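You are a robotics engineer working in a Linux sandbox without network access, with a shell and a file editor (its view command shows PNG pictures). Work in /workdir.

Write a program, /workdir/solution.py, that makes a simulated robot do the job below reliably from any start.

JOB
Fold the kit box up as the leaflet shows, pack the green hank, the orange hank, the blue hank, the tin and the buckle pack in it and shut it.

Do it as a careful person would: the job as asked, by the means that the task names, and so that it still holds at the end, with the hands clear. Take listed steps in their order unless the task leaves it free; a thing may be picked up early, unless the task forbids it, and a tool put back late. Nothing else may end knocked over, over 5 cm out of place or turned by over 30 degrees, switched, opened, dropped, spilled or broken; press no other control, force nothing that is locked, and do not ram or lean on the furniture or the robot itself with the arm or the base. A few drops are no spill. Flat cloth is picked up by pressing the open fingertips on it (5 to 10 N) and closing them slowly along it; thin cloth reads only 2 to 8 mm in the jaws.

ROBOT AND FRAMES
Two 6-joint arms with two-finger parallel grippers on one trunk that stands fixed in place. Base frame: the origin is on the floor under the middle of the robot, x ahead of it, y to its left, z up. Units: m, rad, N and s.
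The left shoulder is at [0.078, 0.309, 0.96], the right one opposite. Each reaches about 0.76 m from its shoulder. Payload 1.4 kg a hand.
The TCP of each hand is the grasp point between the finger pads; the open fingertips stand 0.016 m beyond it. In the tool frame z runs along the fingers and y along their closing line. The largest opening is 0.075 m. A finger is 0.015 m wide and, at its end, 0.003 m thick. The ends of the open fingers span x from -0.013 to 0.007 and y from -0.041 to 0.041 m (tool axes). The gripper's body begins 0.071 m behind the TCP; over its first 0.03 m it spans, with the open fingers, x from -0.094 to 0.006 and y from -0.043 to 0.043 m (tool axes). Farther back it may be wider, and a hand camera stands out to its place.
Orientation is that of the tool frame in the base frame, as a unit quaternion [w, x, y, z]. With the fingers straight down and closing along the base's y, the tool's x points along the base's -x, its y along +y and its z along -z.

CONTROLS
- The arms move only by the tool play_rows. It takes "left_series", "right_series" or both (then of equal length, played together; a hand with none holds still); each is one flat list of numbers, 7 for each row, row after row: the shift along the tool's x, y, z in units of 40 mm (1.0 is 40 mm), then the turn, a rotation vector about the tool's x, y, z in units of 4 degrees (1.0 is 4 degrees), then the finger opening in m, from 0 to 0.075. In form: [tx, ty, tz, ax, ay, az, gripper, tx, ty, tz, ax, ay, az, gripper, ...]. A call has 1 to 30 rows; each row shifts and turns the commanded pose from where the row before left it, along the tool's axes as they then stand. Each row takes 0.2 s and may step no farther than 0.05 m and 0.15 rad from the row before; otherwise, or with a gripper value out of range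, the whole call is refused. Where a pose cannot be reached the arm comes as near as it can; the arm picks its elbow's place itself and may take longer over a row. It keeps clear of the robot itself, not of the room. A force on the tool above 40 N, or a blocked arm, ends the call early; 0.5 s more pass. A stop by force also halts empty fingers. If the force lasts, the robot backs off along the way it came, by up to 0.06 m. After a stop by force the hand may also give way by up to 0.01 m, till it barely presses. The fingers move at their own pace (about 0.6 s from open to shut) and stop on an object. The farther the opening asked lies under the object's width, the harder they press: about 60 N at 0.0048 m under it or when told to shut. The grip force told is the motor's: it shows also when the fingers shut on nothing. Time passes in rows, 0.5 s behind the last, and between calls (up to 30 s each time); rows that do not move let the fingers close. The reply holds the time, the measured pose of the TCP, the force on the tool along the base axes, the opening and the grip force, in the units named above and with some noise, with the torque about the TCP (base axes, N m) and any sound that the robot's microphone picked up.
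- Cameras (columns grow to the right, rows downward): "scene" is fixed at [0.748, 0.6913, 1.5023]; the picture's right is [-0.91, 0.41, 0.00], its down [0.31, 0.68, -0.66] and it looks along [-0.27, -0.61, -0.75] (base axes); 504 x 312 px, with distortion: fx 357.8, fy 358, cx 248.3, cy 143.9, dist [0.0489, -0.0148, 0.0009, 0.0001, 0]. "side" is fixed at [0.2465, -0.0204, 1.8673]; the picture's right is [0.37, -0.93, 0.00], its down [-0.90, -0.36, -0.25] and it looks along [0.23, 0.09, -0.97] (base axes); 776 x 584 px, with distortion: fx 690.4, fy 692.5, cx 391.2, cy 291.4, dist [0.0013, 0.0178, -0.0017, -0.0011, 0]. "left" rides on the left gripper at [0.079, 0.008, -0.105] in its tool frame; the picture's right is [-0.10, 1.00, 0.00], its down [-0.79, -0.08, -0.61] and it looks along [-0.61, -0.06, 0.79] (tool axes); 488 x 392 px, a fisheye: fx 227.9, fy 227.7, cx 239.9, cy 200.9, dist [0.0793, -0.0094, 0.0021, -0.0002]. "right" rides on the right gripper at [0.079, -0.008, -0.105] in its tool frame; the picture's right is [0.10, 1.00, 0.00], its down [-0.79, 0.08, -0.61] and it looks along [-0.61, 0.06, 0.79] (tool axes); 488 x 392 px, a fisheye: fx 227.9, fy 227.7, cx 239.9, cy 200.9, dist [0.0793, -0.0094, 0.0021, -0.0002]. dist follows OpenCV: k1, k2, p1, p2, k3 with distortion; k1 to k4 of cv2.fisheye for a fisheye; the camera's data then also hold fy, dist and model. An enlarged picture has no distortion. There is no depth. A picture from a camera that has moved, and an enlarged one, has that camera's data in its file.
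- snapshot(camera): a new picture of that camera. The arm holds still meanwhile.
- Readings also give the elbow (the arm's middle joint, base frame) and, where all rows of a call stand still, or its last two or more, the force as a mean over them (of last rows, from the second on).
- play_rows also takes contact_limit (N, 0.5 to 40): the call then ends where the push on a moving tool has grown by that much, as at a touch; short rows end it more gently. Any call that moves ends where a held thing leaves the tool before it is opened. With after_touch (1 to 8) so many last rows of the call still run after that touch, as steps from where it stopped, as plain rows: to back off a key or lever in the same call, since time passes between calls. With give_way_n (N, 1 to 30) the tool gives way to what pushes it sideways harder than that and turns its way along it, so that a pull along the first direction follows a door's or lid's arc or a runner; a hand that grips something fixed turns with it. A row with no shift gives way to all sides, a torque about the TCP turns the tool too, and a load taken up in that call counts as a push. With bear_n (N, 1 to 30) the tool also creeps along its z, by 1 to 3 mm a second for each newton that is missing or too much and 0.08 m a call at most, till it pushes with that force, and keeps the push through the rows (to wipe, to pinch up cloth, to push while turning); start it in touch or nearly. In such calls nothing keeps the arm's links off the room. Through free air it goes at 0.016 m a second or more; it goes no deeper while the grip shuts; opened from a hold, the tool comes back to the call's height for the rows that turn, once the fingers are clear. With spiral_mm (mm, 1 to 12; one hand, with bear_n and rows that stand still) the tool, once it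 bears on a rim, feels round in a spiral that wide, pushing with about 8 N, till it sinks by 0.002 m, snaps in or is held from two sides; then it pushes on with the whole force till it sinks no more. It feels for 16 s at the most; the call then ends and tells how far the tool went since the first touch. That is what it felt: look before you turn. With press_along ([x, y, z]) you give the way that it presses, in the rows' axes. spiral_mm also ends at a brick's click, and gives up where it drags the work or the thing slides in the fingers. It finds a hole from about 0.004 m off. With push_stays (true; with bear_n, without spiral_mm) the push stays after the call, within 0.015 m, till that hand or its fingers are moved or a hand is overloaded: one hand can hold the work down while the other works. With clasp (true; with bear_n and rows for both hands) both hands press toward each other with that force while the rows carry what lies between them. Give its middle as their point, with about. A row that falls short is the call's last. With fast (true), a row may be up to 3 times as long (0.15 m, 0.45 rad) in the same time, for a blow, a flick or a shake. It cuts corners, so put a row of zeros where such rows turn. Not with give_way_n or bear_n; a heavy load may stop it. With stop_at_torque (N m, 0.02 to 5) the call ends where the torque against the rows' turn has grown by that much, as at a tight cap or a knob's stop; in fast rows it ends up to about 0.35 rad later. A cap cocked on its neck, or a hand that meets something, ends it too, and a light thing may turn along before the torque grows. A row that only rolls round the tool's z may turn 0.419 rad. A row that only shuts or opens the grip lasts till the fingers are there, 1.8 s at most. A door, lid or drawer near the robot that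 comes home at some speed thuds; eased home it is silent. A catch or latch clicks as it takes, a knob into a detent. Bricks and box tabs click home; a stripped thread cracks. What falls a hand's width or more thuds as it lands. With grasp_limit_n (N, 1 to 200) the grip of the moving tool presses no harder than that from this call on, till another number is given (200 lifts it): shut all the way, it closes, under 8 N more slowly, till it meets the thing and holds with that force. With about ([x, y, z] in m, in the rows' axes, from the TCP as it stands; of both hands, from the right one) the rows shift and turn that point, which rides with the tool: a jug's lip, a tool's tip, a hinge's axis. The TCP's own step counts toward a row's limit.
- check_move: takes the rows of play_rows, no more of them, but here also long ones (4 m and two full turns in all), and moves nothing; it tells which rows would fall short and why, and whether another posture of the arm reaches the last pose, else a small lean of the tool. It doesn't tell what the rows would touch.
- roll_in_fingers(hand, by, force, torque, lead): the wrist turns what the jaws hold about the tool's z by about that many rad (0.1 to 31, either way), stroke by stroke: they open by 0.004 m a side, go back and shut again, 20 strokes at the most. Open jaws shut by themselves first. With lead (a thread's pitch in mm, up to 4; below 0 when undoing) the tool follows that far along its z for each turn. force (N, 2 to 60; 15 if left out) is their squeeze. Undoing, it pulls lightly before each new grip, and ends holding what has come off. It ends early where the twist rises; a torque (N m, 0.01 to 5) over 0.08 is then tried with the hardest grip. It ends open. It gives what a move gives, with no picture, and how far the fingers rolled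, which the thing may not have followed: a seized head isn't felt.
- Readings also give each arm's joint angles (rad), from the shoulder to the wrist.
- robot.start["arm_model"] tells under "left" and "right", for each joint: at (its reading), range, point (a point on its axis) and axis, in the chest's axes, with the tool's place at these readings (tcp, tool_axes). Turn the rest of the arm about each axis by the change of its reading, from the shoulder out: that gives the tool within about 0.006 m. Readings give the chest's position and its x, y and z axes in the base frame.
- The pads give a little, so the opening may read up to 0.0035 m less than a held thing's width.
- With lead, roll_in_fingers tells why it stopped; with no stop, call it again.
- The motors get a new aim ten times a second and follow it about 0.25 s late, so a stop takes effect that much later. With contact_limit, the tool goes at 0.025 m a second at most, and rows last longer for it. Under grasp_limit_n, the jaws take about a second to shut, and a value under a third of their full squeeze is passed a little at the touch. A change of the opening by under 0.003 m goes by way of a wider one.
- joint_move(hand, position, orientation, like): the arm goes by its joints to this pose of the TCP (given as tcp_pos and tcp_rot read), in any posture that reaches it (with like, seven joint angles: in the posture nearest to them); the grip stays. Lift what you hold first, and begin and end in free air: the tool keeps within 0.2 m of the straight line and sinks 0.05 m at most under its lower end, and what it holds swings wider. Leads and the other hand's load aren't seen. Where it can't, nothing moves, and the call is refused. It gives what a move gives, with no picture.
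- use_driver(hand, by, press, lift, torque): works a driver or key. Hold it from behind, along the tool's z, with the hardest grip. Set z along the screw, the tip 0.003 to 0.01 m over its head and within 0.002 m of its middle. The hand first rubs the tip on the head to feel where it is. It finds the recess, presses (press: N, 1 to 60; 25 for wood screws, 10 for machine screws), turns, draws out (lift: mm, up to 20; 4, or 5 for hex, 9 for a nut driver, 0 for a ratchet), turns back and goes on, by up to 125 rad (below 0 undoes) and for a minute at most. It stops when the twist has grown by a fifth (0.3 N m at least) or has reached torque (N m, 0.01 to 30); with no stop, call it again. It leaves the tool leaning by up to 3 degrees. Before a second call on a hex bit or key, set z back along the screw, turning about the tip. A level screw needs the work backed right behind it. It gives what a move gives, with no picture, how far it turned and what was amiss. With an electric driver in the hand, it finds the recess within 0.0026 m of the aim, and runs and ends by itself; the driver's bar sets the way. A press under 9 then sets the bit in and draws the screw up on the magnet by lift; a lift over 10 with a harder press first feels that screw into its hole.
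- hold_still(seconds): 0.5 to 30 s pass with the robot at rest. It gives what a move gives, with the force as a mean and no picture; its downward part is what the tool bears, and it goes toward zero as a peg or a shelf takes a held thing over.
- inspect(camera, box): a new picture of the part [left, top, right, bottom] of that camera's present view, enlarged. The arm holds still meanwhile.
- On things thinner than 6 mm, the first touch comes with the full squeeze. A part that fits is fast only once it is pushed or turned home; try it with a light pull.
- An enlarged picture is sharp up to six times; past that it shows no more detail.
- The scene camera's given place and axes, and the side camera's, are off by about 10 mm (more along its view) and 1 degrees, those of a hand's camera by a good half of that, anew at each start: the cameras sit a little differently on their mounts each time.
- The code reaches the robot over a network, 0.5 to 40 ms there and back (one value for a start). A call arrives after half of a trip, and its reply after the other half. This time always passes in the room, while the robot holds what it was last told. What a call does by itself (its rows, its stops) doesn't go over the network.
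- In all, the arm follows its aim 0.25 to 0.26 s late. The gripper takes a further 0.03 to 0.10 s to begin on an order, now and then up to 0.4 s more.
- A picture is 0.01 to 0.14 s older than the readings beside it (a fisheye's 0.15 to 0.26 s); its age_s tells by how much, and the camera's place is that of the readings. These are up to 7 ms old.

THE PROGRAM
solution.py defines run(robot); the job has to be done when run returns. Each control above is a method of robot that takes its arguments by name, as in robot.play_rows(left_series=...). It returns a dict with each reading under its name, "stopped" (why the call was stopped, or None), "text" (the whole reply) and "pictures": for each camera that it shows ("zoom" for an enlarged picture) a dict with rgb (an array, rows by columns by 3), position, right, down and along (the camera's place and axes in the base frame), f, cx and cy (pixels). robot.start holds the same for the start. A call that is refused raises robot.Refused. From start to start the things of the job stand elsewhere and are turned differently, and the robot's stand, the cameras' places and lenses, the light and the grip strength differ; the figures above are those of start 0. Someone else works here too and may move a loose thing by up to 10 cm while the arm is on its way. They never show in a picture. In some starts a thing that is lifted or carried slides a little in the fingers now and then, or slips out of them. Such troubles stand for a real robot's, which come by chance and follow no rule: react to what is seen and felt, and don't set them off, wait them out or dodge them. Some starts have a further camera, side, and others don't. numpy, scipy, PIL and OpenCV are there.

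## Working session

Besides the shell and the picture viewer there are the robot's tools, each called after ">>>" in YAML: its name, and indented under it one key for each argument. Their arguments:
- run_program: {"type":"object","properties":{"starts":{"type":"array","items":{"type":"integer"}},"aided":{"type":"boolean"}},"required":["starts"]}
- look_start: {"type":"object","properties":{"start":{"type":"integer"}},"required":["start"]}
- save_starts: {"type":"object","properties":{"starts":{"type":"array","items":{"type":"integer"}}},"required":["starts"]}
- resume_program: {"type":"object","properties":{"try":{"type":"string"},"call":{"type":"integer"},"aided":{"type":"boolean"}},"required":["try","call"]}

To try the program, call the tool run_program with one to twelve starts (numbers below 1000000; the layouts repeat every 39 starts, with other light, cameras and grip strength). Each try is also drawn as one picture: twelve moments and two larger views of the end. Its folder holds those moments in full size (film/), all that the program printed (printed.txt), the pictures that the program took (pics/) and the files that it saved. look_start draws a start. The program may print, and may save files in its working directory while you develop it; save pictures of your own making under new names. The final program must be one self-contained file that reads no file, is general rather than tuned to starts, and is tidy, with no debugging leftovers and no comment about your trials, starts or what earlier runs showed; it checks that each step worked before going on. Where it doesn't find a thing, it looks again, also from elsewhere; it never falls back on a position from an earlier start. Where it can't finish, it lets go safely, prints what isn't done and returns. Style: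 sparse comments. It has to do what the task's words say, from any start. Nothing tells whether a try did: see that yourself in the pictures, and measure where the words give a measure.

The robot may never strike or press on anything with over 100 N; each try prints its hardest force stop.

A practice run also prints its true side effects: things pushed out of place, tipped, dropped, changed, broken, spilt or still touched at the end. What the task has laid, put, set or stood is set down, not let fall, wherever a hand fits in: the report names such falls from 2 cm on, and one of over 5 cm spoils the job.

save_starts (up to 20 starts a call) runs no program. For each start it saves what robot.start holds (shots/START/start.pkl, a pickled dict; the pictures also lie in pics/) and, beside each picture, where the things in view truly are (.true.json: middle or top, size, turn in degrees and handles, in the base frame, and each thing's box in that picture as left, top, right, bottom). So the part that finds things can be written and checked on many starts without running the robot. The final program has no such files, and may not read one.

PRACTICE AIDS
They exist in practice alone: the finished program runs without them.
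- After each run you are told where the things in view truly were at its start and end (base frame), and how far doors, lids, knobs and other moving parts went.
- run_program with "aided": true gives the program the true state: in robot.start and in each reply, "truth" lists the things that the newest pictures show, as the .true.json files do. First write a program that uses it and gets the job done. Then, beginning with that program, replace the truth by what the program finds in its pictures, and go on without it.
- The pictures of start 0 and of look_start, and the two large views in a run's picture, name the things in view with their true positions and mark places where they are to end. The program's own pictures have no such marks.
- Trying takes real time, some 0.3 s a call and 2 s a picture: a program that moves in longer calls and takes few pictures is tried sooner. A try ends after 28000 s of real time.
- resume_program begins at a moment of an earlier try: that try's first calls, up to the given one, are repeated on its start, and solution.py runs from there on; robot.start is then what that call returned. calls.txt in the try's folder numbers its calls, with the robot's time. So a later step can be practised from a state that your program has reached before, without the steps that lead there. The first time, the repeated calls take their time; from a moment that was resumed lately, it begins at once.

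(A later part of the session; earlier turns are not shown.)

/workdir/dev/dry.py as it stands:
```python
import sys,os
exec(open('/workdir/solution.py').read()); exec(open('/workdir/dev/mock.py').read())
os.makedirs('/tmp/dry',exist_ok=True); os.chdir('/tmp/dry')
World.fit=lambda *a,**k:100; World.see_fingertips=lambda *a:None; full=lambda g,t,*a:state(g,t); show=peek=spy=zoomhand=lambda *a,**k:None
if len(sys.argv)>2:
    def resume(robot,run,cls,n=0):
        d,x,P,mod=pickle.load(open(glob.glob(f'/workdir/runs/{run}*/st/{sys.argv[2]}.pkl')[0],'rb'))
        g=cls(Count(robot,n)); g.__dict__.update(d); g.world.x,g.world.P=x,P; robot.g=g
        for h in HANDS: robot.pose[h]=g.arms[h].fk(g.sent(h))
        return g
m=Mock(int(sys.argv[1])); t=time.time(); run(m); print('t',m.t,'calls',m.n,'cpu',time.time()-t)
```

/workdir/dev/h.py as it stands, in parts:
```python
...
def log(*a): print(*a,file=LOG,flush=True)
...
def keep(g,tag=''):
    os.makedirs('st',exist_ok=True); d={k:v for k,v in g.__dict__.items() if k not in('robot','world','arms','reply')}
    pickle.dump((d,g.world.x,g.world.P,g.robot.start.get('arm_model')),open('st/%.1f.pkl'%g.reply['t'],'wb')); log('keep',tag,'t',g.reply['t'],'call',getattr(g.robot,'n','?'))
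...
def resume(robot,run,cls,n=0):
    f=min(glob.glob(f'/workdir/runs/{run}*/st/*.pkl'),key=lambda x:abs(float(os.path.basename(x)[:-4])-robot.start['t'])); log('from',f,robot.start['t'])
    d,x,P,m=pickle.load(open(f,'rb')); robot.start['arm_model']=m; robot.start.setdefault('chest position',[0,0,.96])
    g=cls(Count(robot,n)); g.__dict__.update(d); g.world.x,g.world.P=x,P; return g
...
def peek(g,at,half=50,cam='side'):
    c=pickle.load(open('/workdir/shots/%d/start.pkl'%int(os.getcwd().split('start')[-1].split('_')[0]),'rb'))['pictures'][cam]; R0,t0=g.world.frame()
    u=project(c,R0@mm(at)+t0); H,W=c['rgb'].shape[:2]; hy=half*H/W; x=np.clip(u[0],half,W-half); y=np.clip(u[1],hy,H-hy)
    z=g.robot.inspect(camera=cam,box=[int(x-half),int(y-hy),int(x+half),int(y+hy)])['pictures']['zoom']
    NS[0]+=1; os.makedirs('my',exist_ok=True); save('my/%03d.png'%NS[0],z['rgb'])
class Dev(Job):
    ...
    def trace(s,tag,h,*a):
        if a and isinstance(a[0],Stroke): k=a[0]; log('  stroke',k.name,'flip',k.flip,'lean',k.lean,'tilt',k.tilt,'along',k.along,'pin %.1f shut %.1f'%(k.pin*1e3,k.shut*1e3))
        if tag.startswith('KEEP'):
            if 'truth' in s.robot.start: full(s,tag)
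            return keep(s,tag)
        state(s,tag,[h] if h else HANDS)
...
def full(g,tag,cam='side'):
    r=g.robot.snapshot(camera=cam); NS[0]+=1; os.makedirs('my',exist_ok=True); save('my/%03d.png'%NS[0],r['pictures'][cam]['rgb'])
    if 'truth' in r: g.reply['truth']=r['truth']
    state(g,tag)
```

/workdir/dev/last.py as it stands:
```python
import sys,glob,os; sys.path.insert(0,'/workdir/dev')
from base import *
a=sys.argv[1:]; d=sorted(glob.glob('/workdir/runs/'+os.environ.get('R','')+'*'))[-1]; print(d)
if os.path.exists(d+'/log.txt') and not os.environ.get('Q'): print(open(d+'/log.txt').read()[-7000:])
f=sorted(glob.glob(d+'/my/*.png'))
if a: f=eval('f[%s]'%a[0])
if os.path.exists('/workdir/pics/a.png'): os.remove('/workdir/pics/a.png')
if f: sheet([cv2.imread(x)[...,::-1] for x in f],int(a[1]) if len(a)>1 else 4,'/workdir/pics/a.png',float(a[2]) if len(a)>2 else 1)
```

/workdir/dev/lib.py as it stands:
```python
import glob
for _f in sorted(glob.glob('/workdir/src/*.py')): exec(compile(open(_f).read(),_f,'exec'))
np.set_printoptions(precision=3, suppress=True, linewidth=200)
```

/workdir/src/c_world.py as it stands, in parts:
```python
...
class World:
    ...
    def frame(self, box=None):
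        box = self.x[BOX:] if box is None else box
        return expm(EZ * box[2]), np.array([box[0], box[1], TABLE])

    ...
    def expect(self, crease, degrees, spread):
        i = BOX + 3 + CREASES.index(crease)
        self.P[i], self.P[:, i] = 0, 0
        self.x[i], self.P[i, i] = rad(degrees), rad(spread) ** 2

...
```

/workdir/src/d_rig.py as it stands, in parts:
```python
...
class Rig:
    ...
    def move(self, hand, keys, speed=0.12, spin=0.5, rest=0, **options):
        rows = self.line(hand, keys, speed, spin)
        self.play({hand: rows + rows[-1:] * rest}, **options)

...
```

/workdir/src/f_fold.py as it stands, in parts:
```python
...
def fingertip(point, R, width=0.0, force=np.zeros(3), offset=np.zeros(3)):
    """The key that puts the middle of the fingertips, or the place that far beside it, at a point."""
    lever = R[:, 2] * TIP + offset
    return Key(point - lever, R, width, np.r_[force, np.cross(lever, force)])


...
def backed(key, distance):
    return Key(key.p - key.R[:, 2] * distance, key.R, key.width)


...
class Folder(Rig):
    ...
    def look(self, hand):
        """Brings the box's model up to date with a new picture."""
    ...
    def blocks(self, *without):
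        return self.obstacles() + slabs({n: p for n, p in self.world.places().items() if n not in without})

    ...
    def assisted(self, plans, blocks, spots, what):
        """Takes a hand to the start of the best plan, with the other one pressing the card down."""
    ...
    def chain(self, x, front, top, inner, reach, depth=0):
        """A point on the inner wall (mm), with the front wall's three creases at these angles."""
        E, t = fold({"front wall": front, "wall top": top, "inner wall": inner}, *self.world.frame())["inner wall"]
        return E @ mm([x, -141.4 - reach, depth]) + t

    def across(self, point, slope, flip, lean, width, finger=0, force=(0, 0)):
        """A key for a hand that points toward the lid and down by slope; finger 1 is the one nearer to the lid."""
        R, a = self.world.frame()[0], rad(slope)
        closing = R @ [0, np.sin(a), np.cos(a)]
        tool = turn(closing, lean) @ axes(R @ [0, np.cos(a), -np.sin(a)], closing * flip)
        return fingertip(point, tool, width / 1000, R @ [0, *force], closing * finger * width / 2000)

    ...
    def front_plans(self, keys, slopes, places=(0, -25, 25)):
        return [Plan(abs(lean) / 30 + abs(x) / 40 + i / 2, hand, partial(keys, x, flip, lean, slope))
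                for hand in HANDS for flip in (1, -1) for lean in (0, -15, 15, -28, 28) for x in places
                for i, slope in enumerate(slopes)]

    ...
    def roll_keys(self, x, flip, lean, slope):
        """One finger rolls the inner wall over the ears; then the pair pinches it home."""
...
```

View /workdir/pics/a.png

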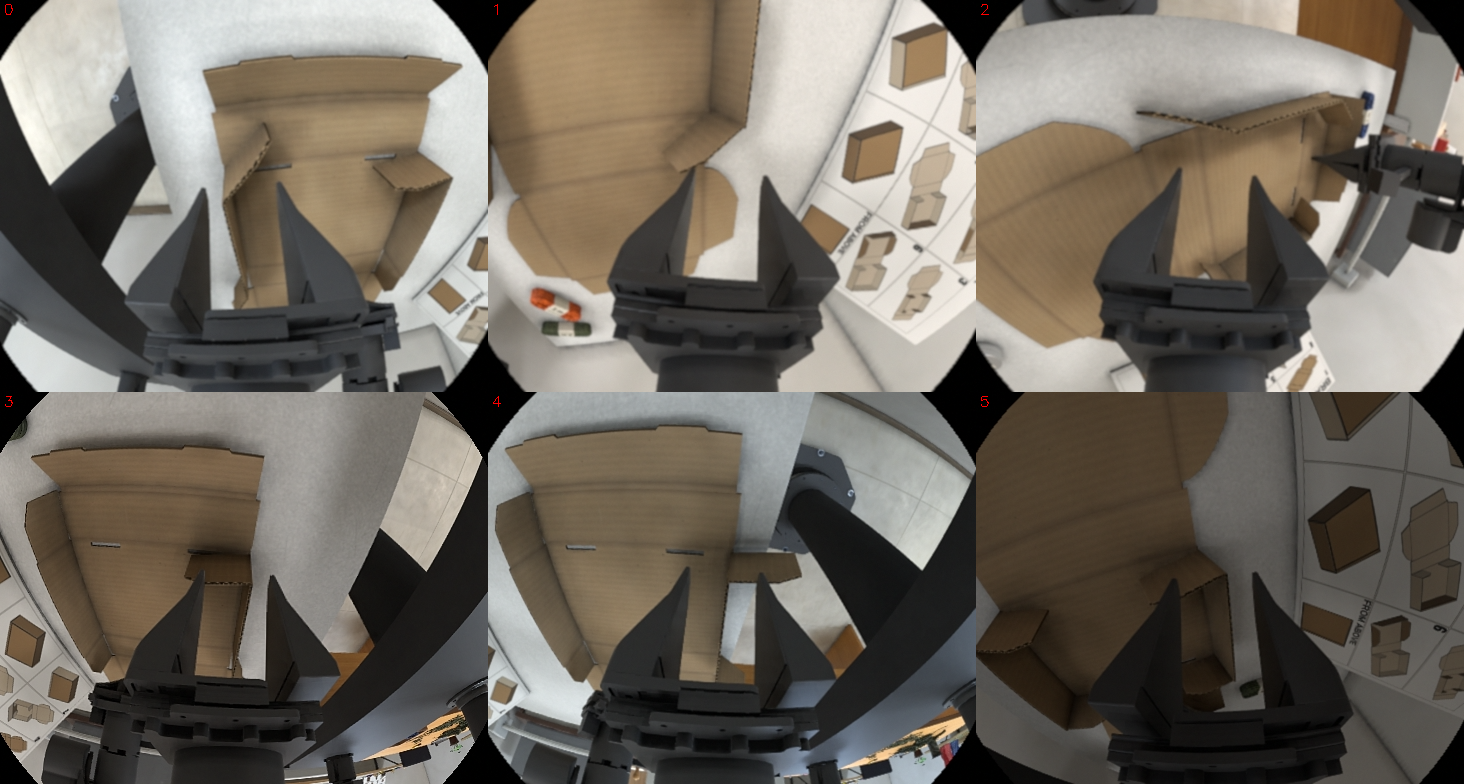

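```bash
cd /workdir; grep keep runs/078_start10/log.txt | tail -1; grep keep runs/078_start24/log.txt | tail -1; cat > solution.py <<'E'
exec(open('/workdir/dev/h.py').read())
class D(Dev):
    def heel(s,x,flip,lean,width,force,z=57):
        R=s.across(s.at(0,0,0),90,flip,lean,0).R; off=R@mm([-94,0,-87]); B=s.world.frame()[0]
        return fingertip(s.at(x+(B.T@off)[0]*1e3,-78,z),R,width/1e3,-EZ*force,off)
    def roll(s):
        def keys(x,flip,lean,slope): return s.roll_keys(x,flip,lean,slope)+[s.heel(x,flip,24,10,22)]
        plans=[Plan(0,'right',partial(keys,-55,1,lean,slope)) for lean in (0,15) for slope in (55,65)]
        spots = [(x, y) for y in (25, 45, 65) for x in (0, -45, 45)]
        plan=s.assisted(plans,s.blocks(*FRONT),spots,'front'); hand,K=plan.hand,plan.keys()[:-1]; log(plan.keys.args); x,flip,lean,_=plan.keys.args
        for part in (K[1:5],*([k] for k in K[5:])):
            s.move(hand,part,.06,grasp_limit_n=200); s.trace('roll',None)
        full(s,'pic','side'); peek(s,(0,-80,40),45,'scene'); keep(s)
def run(robot):
    g=resume(robot,'078_start10',D,176)
    try: g.roll()
    except Trouble as e: log(e)
E
python3 dev/dry.py 10 326.0 2>&1 | tail -3; ls runs/078_start10/st
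```

```text
keep KEEP lifted t 326.5 call 176
keep KEEP lifted t 335.1 call 182
    d,x,P,mod=pickle.load(open(glob.glob(f'/workdir/runs/{run}*/st/{sys.argv[2]}.pkl')[0],'rb'))
                               ~~~~~~~~~~~~~~~~~~~~~~~~~~~~~~~~~~~~~~~~~~~~~~~~~~~~~~~^^^
IndexError: list index out of range
126.3.pkl
16.3.pkl
198.9.pkl
221.6.pkl
249.2.pkl
276.4.pkl
305.4.pkl
326.5.pkl
51.8.pkl
```

```bash
cd /workdir; python3 dev/dry.py 10 326.5 2>&1 | tail -3 | cut -c1-200
```

```text
12 pic L tip -0 45 3 | miss -0 0 0 | F 0 0 0 | w 0.0 g 0 R tip -55 -85 32 | miss 0 -0 -0 | F 0 0 0 | w 66.0 g 0 
keep  t 12.4 call 186
t 12.4 calls 8 cpu 2.199192762374878
```

>>> resume_program:
  try: "078_start10"
  call: 176
  aided: true

```text
start 10: the program ran to its end; ended at 342 s after 12 calls; force stops 2, the hardest at 40 N; side effects: kit is still touched; kit front is still touched; kit left front ear is still touched; kit inner is still touched; picture: runs/079_start10/film.png
truly, at the start (base frame, m): kit box middle [0.41, -0.068, 0.741], turned 4.0 degrees; green hank middle [0.61, -0.254, 0.75], turned 169.0 degrees; kit box inside top [0.41, -0.066, 0.743], turned 4.0 degrees; orange hank middle [0.394, -0.451, 0.75], turned 175.0 degrees; blue hank middle [0.473, 0.386, 0.75], turned 14.0 degrees; tin middle [0.353, -0.39, 0.749], turned 160.0 degrees; buckle pack middle [0.289, 0.377, 0.749], turned -29.0 degrees; cord end fuser plug middle [0.28, 0.553, 0.83], turned 180.0 degrees; kit box left front ear middle [0.29, -0.185, 0.741], turned to -0.0 degrees (shut 90.0, open 0.0); kit box inner wall middle [0.422, -0.235, 0.741], turned to -0.0 degrees (shut 90.0, open 0.0); kit box wall top middle [0.42, -0.206, 0.741], turned to -0.0 degrees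 (shut 90.0, open 0.0); top right parts cabinet drawer middle [0.495, 0.665, 0.904], slid to 0.0 (shut 0.0, open 0.125); kit box front wall middle [0.418, -0.176, 0.741], turned to -0.0 degrees (shut 90.0, open 0.0); middle right parts cabinet drawer middle [0.495, 0.665, 0.84], slid to 0.0 (shut 0.0, open 0.125); kit box left side middle [0.282, -0.078, 0.741], turned to 0.0 degrees (shut 90.0, open 0.0); cord end fuser cord middle [0.279, 0.641, 0.76]
truly, at the end (base frame, m): kit box middle [0.431, -0.038, 0.741], turned 0.0 degrees; green hank middle [0.61, -0.254, 0.75], turned 169.0 degrees; kit box inside top [0.431, -0.036, 0.743], turned 0.0 degrees; orange hank middle [0.394, -0.451, 0.75], turned 175.0 degrees; blue hank middle [0.473, 0.386, 0.75], turned 14.0 degrees; tin middle [0.353, -0.39, 0.749], turned 160.0 degrees; buckle pack middle [0.289, 0.377, 0.749], turned -29.0 degrees; kit box left front ear middle [0.352, -0.122, 0.773], turned to 76.8 degrees (shut 90.0, open 0.0); kit box wall top middle [0.43, -0.167, 0.772], turned to 8.8 degrees (shut 90.0, open 0.0); kit box front wall middle [0.431, -0.142, 0.755], turned to 31.5 degrees (shut 90.0, open 0.0); kit box back wall middle [0.432, 0.071, 0.741], turned to 0.1 degrees (shut 90.0, open 0.0); kit box inner wall middle [0.43, -0.175, 0.799], turned to 38.6 degrees (shut 90.0, open 0.0); kit box right back ear middle [0.508, 0.036, 0.772], turned to 97.6 degrees (shut 90.0, open 0.0); kit box left back ear middle [0.354, 0.037, 0.773], turned to 97.9 degrees (shut 90.0, open 0.0); kit box right side middle [0.537, -0.038, 0.768], turned to 80.8 degrees (shut 90.0, open 0.0); kit box left side middle [0.325, -0.037, 0.768], turned to 79.5 degrees (shut 90.0, open 0.0)
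truly, parts that move: kit box left front ear turns from 90 (shut) to 0 (open) degrees: -0 at the start, -45.2 to 172 on the way, 76.8 at the end; kit box inner wall turns from 90 (shut) to 0 (open) degrees: -0 at the start, -0 to 68.4 on the way, 38.6 at the end; kit box wall top turns from 90 (shut) to 0 (open) degrees: -0 at the start, -0 to 18.7 on the way, 8.8 at the end; top right parts cabinet drawer slides from 0 (shut) to 125 (open) mm: 0 at the start, 0 to 0 on the way, 0 at the end; kit box front wall turns from 90 (shut) to 0 (open) degrees: -0 at the start, -1.7 to 73 on the way, 31.5 at the end; middle right parts cabinet drawer slides from 0 (shut) to 125 (open) mm: 0 at the start, 0 to 0 on the way, 0 at the end; kit box left side turns from 90 (shut) to 0 (open) degrees: 0 at the start, 0 to 152.9 on the way, 79.5 at the end; kit box lid flap turns from 90 (shut) to 0 (open) degrees: 0 at the start, 0 to 0.3 on the way, 0.3 at the end
```

```bash
cd /workdir; python3 dev/cl.py 079; Q=1 python3 dev/last.py '-2:' 2 1
```

```text
/workdir/runs/079_start10
from /workdir/runs/078_start10/st/326.5.pkl 326.9
 look 1 left 1.00 {F=34 T=5 I=30 Ls=79 Lfe=99 Lbe=99 Rs=81 Rfe=98 Rbe=98} [418 -29 1]
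 look 2 right 0.63 {} [417 -29 1]
(-55, 1, 15, 65)
338 roll L tip -5 45 -1 miss 5 -0 4 F 0 -2 18 w 0.1 g 11 R tip -52 -79 87 miss -3 -10 -7 F -4 -3 2 w 54.6 g 1 {I=47 Lfe=97 T=12 Rbe=98 Lbe=98 F=56 Rs=81 Ls=79} @431,-0.038,0,0
339 roll L tip -5 45 -1 miss 5 -1 4 F 0 -4 18 w 0.1 g 11 R tip -51 -77 72 miss -4 -2 -0 F -1 -4 5 w 61.6 g 0 {I=68 T=19 F=45} @431,-0.038,0,0
340 roll L tip -5 45 -1 miss 5 -1 4 F 0 -2 19 w 0.1 g 11 R tip -53 -98 24 miss -2 22 30 F -6 -3 0 w 71.8 g 0 {F=32 T=9 I=39} @431,-0.038,0,0
341 roll L tip -5 45 -1 miss 5 -1 4 F -0 -3 18 w 0.1 g 11 R tip -50 -118 9 miss -5 38 32 F -5 -3 2 w 71.8 g 0 {Lfe=84 F=28 I=36} @431,-0.038,0,0
342 roll L tip -5 45 -1 miss 5 -1 4 F -0 -2 18 w 0.1 g 11 R tip -51 -123 12 miss -4 38 20 F -2 -1 2 w 67.2 g 8 {Lfe=77 F=32 I=39} @431,-0.038,0,0
342 pic L tip -5 45 -1 miss 5 -1 4 F -0 -2 18 w 0.1 g 11 R tip -51 -123 12 miss -4 38 20 F -2 -1 2 w 67.2 g 8 {} @431,-0.038,0,0
/workdir/runs/079_start10
```

View /workdir/pics/a.png

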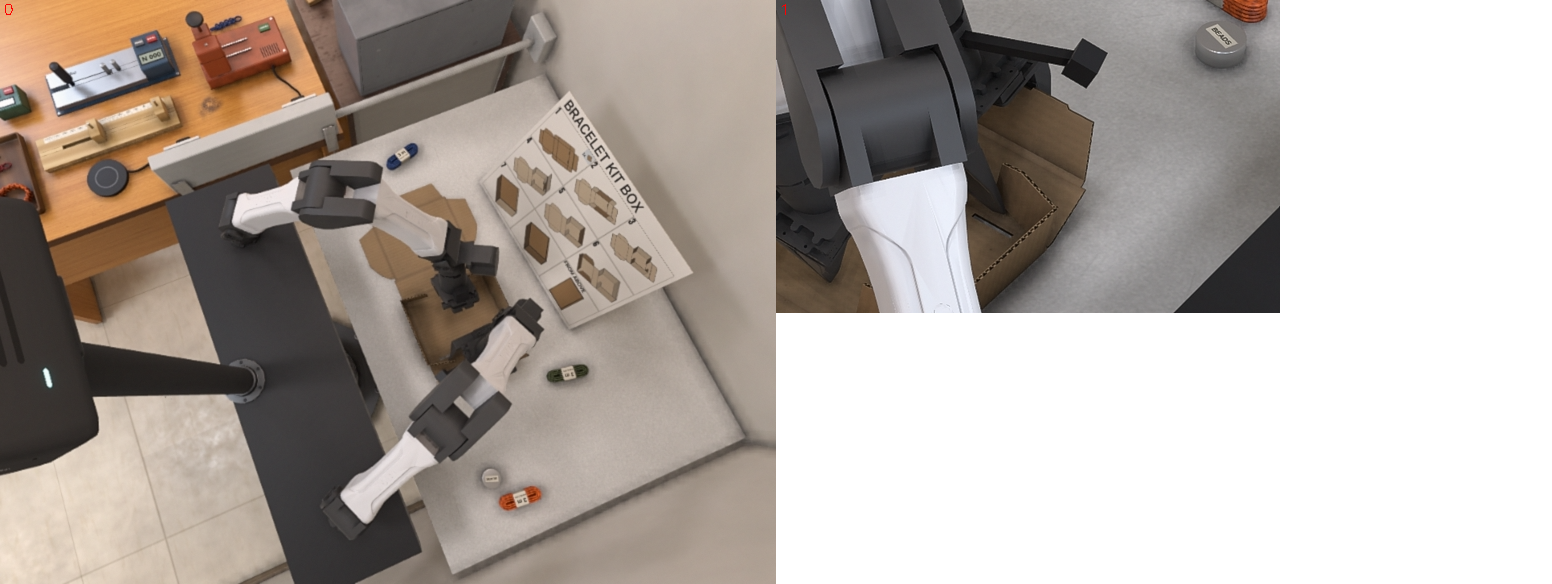

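```bash
cd /workdir; grep keep runs/078_start10/log.txt | tail -2; cat > solution.py <<'E'
exec(open('/workdir/dev/h.py').read())
class D(Dev):
    def lift_keys(self, x, flip, lean, slope, most=125):
        def key(front, total, width, pull=0.0, down=0.0):
            a = rad(front)
            return self.across(self.chain(x, front, (total - front) / 7, (total - front) * 6 / 7, 30, 1.5),
                               total, flip, lean, width, 0, (pull * np.sin(a), pull * np.cos(a) - down))
        first, last = key(0, slope, 56), key(42, 100, 44)
        keys = [key(0, total, 0, 0, down) for total, down in ((slope, 0), (75, 3), (100, 4), (most, 4))]
        keys += [key(front, most - front / 6, 0, pull) for front, pull in ((20, 3), (45, 5), (70, 6), (88, 7))]
        return [backed(first, 0.06), first, *keys, key(62, 104, 0), key(42, 100, 0), last, backed(last, 0.06)]
    def lift_front(self):
        spots = [(x, y) for y in (15, 30, 45) for x in (0, -45, 45)]
        plan = self.assisted(self.front_plans(self.lift_keys, (52, 60)), self.blocks(*FRONT), spots, "the front wall")
        hand, keys = plan.hand, plan.keys()
        log("lift", hand, plan.keys.args, plan.cost)
        self.move(hand, keys[1:3], 0.08, rest=4, grasp_limit_n=40); self.trace("pinched", None)
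        self.move(hand, keys[3:6], 0.1, 0.6, rest=8); self.trace("bent", None)
        self.move(hand, keys[6:10], 0.08, rest=8); self.trace("lift", None)
        self.move(hand, keys[10:], 0.1, rest=2)
        for name, angle, spread in zip(FRONT, (42, 8, 52), (12, 3, 12)):
            self.world.expect(name, angle, spread)
        self.look(hand); self.trace("lifted", hand)
def run(robot):
    g=resume(robot,'078_start10',D,163)
    try: g.lift_front(); keep(g)
    except Trouble as e: log(e)
E
python3 dev/dry.py 10 305.4 2>&1 | tail -9 | cut -c1-200
```

```text
keep KEEP ear t 305.4 call 166
keep KEEP lifted t 326.5 call 176
  look 0 right 100.00 {'wall top': 3, 'inner wall': 42, 'left side': 79, 'left front ear': 99, 'left back ear': 101, 'right side': 81, 'right front ear': 98, 'right back ear': 97} [417.049 -29.67    0
lift right (0, 1, 0, 52) 1.2729812578102244
10 pinched L tip -0 45 3 | miss 0 -0 0 | F 0 0 0 | w 0.0 g 0 R tip -0 -160 26 | miss -0 -0 -0 | F 0 0 0 | w 0.0 g 0 
15 bent L tip -0 45 3 | miss 0 -0 0 | F 0 0 0 | w 0.0 g 0 R tip -0 -124 28 | miss -0 0 -0 | F 0 0 0 | w 0.0 g 0 
18 lift L tip -0 45 3 | miss 0 -0 0 | F 0 0 0 | w 0.0 g 0 R tip -0 -73 90 | miss 0 -0 0 | F 0 0 0 | w 0.0 g 0 
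  look 0 right 100.00 {'front wall': 42, 'wall top': 8, 'inner wall': 52, 'left side': 79, 'left front ear': 99, 'left back ear': 101, 'right side': 81, 'right front ear': 98, 'right back ear': 97} [4
21 lifted R tip -0 -110 131 | miss 0 0 -0 | F 0 0 0 | w 44.0 g 0 
keep  t 20.7 call 173
t 20.7 calls 7 cpu 3.854849338531494
```

```bash
cd /workdir; ls; wc -l src/*; cat solution.py; cat dev/h.py
```

```text
dev
pics
runs
shots
solution.py
src
start0
  196 src/a_geometry.py
  106 src/b_box.py
  312 src/c_world.py
  175 src/c_x_scene.py
  271 src/d_rig.py
  620 src/f_fold.py
  250 src/g_job.py
 1930 total
exec(open('/workdir/dev/h.py').read())
class D(Dev):
    def lift_keys(self, x, flip, lean, slope, most=125):
        def key(front, total, width, pull=0.0, down=0.0):
            a = rad(front)
            return self.across(self.chain(x, front, (total - front) / 7, (total - front) * 6 / 7, 30, 1.5),
                               total, flip, lean, width, 0, (pull * np.sin(a), pull * np.cos(a) - down))
        first, last = key(0, slope, 56), key(42, 100, 44)
        keys = [key(0, total, 0, 0, down) for total, down in ((slope, 0), (75, 3), (100, 4), (most, 4))]
        keys += [key(front, most - front / 6, 0, pull) for front, pull in ((20, 3), (45, 5), (70, 6), (88, 7))]
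        return [backed(first, 0.06), first, *keys, key(62, 104, 0), key(42, 100, 0), last, backed(last, 0.06)]
    def lift_front(self):
        spots = [(x, y) for y in (15, 30, 45) for x in (0, -45, 45)]
        plan = self.assisted(self.front_plans(self.lift_keys, (52, 60)), self.blocks(*FRONT), spots, "the front wall")
        hand, keys = plan.hand, plan.keys()
        log("lift", hand, plan.keys.args, plan.cost)
        self.move(hand, keys[1:3], 0.08, rest=4, grasp_limit_n=40); self.trace("pinched", None)
        self.move(hand, keys[3:6], 0.1, 0.6, rest=8); self.trace("bent", None)
        self.move(hand, keys[6:10], 0.08, rest=8); self.trace("lift", None)
        self.move(hand, keys[10:], 0.1, rest=2)
        for name, angle, spread in zip(FRONT, (42, 8, 52), (12, 3, 12)):
            self.world.expect(name, angle, spread)
        self.look(hand); self.trace("lifted", hand)
def run(robot):
    g=resume(robot,'078_start10',D,163)
    try: g.lift_front(); keep(g)
    except Trouble as e: log(e)
# development harness: logging, checkpoints
import sys,os,pickle,glob,time
exec(open('/workdir/dev/lib.py').read())
import types; sys.modules['job']=types.ModuleType('job'); Place.__module__='job'; sys.modules['job'].Place=Place
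LOG=open('log.txt','a') if 'runs' in os.getcwd() else sys.stdout
def log(*a): print(*a,file=LOG,flush=True)
def save(path,rgb): cv2.imwrite(path,np.ascontiguousarray(rgb[...,::-1]))
def draw(c,places,k=1,col=(0,255,0)):
    im=cv2.resize(c['rgb'],None,fx=k,fy=k,interpolation=cv2.INTER_CUBIC)
    for n,(R,t) in places.items():
        P=np.c_[PANELS[n].outline,np.full(len(PANELS[n].outline),CARD/2)]@R.T+t
        Q=np.concatenate([np.linspace(a,b,8) for a,b in zip(P,np.roll(P,-1,0))])
        u=(project(c,Q)+.5)*k-.5
        cv2.polylines(im,[np.round(u*16).clip(-1e6,1e6).astype(np.int32)],True,col,1,cv2.LINE_AA,4)
    return im
def truth(g):
    T=g.reply.get('truth') or []
    return {t['name'][8:]:round(t['now']) for t in T if 'now' in t and t['name'].startswith('kit') and abs(t['now'])>.6},[(*t['centre'][:2],t['yaw'],t['tilt']) for t in T if t['name']=='kit box']
f1=lambda v:' '.join('%.0f'%x for x in v)
def state(g,tag,hs=HANDS):
    R0,t0=g.world.frame(); out=['%.0f'%g.reply['t'],tag]; o=np.array([0,0,TIP])
    for h in hs:
        p,R=g.pose(h); a,B=g.world.tool(h,g.aim[h])
        out+=[h[0].upper(),'tip',f1(R0.T@(p+R@o-t0)*1e3),'| miss',f1(R0.T@(a+B@o-p-R@o)*1e3),'| F',f1(R0.T@np.array(g.reply[h+'_contact_force'])),'| w %.1f g %.0f'%(g.opening(h)*1e3,g.reply[h+'_grip_force'])]
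    if os.path.exists('/workdir/JE'): out+=['je',deg(g.sent(hs[0])-g.q[hs[0]]).round(1)]
    out+=[l for l in g.reply['text'].split('\n') if not l.startswith(('left','right','chest','t:'))]
    if 'truth' in g.reply: out+=truth(g)
    log(*out)
def keep(g,tag=''):
    os.makedirs('st',exist_ok=True); d={k:v for k,v in g.__dict__.items() if k not in('robot','world','arms','reply')}
    pickle.dump((d,g.world.x,g.world.P,g.robot.start.get('arm_model')),open('st/%.1f.pkl'%g.reply['t'],'wb')); log('keep',tag,'t',g.reply['t'],'call',getattr(g.robot,'n','?'))
class Count:
    def __init__(s,robot,n): s.robot=robot; s.start=robot.start; s.Refused=robot.Refused; s.n=n; s.t=robot.start['t']
    def __getattr__(s,name):
        f=getattr(s.robot,name)
        def call(**k):
            r=f(**k); s.n+=1; return r
        return call
def resume(robot,run,cls,n=0):
    f=min(glob.glob(f'/workdir/runs/{run}*/st/*.pkl'),key=lambda x:abs(float(os.path.basename(x)[:-4])-robot.start['t'])); log('from',f,robot.start['t'])
    d,x,P,m=pickle.load(open(f,'rb')); robot.start['arm_model']=m; robot.start.setdefault('chest position',[0,0,.96])
    g=cls(Count(robot,n)); g.__dict__.update(d); g.world.x,g.world.P=x,P; return g
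NS=[0]
def show(g,v,k=1):
    NS[0]+=1; os.makedirs('my',exist_ok=True); save('my/%03d.png'%NS[0],draw(g.world.camera(v)[0],g.world.places(),k))
    pickle.dump((v,g.world.x,g.world.P,g.reply.get('truth')),open('my/%03d.pkl'%NS[0],'wb'))
def peek(g,at,half=50,cam='side'):
    c=pickle.load(open('/workdir/shots/%d/start.pkl'%int(os.getcwd().split('start')[-1].split('_')[0]),'rb'))['pictures'][cam]; R0,t0=g.world.frame()
    u=project(c,R0@mm(at)+t0); H,W=c['rgb'].shape[:2]; hy=half*H/W; x=np.clip(u[0],half,W-half); y=np.clip(u[1],hy,H-hy)
    z=g.robot.inspect(camera=cam,box=[int(x-half),int(y-hy),int(x+half),int(y+hy)])['pictures']['zoom']
    NS[0]+=1; os.makedirs('my',exist_ok=True); save('my/%03d.png'%NS[0],z['rgb'])
class Dev(Job):
    def seen(s,v,m): show(s,v); log('  look',NS[0],v['hand'],'%.2f'%m,{k:round(a) for k,a in s.world.angles().items() if abs(a)>1},s.world.x[BOX:BOX+3]*[1e3,1e3,57.3])
    def trace(s,tag,h,*a):
        if a and isinstance(a[0],Stroke): k=a[0]; log('  stroke',k.name,'flip',k.flip,'lean',k.lean,'tilt',k.tilt,'along',k.along,'pin %.1f shut %.1f'%(k.pin*1e3,k.shut*1e3))
        if tag.startswith('KEEP'):
            if 'truth' in s.robot.start: full(s,tag)
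            return keep(s,tag)
        state(s,tag,[h] if h else HANDS)
def calib(g,b):
    w=g.world; w.x[BOX:BOX+3]=b
    for k,(p,yaw,pitch,roll) in enumerate([([.36,.2,.95],35,0,0),([.46,.17,.86],0,28,17),([.42,.16,.84],75,6,-17)]):
        g.go({h:Key(np.array(p)*[1,sg,1]+[0,.03,0],turn(EZ,-sg*yaw)@expm(rad([sg*roll,-pitch,0]))@DOWN,OPEN) for h,sg in zip(HANDS,(1,-1))})
        for h in HANDS:
            v=g.view(h); w.see_fingertips(v); g.seen(v,w.fit(v))
def zoomhand(g,h,box=(150,120,330,260)):
    z=g.robot.inspect(camera=h,box=list(box))['pictures']['zoom']; NS[0]+=1; os.makedirs('my',exist_ok=True); save('my/%03d.png'%NS[0],z['rgb'])
def spy(g,h,c,at,half=40):
    R0,t0=g.world.frame(); u=project(c,R0@mm(at)+t0); x=np.clip(u[0],half,488-half); y=np.clip(u[1],half*.7,392-half*.7); zoomhand(g,h,[int(x-half),int(y-half*.7),int(x+half),int(y+half*.7)])
def bk(g,tip,z,y,w=0.,F=(0,0,0)):
    R0,t0=g.world.frame(); return fingertip(R0@mm(tip)+t0,R0@axes(np.array(z,float),np.array(y,float)),w,R0@np.array(F,float))
class Null:
    def __init__(s,r): s.start=r.start; s.Refused=r.Refused
    def __getattr__(s,n): return lambda **k:{**s.start,'stopped':None,'text':''}
def full(g,tag,cam='side'):
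    r=g.robot.snapshot(camera=cam); NS[0]+=1; os.makedirs('my',exist_ok=True); save('my/%03d.png'%NS[0],r['pictures'][cam]['rgb'])
    if 'truth' in r: g.reply['truth']=r['truth']
    state(g,tag)
```

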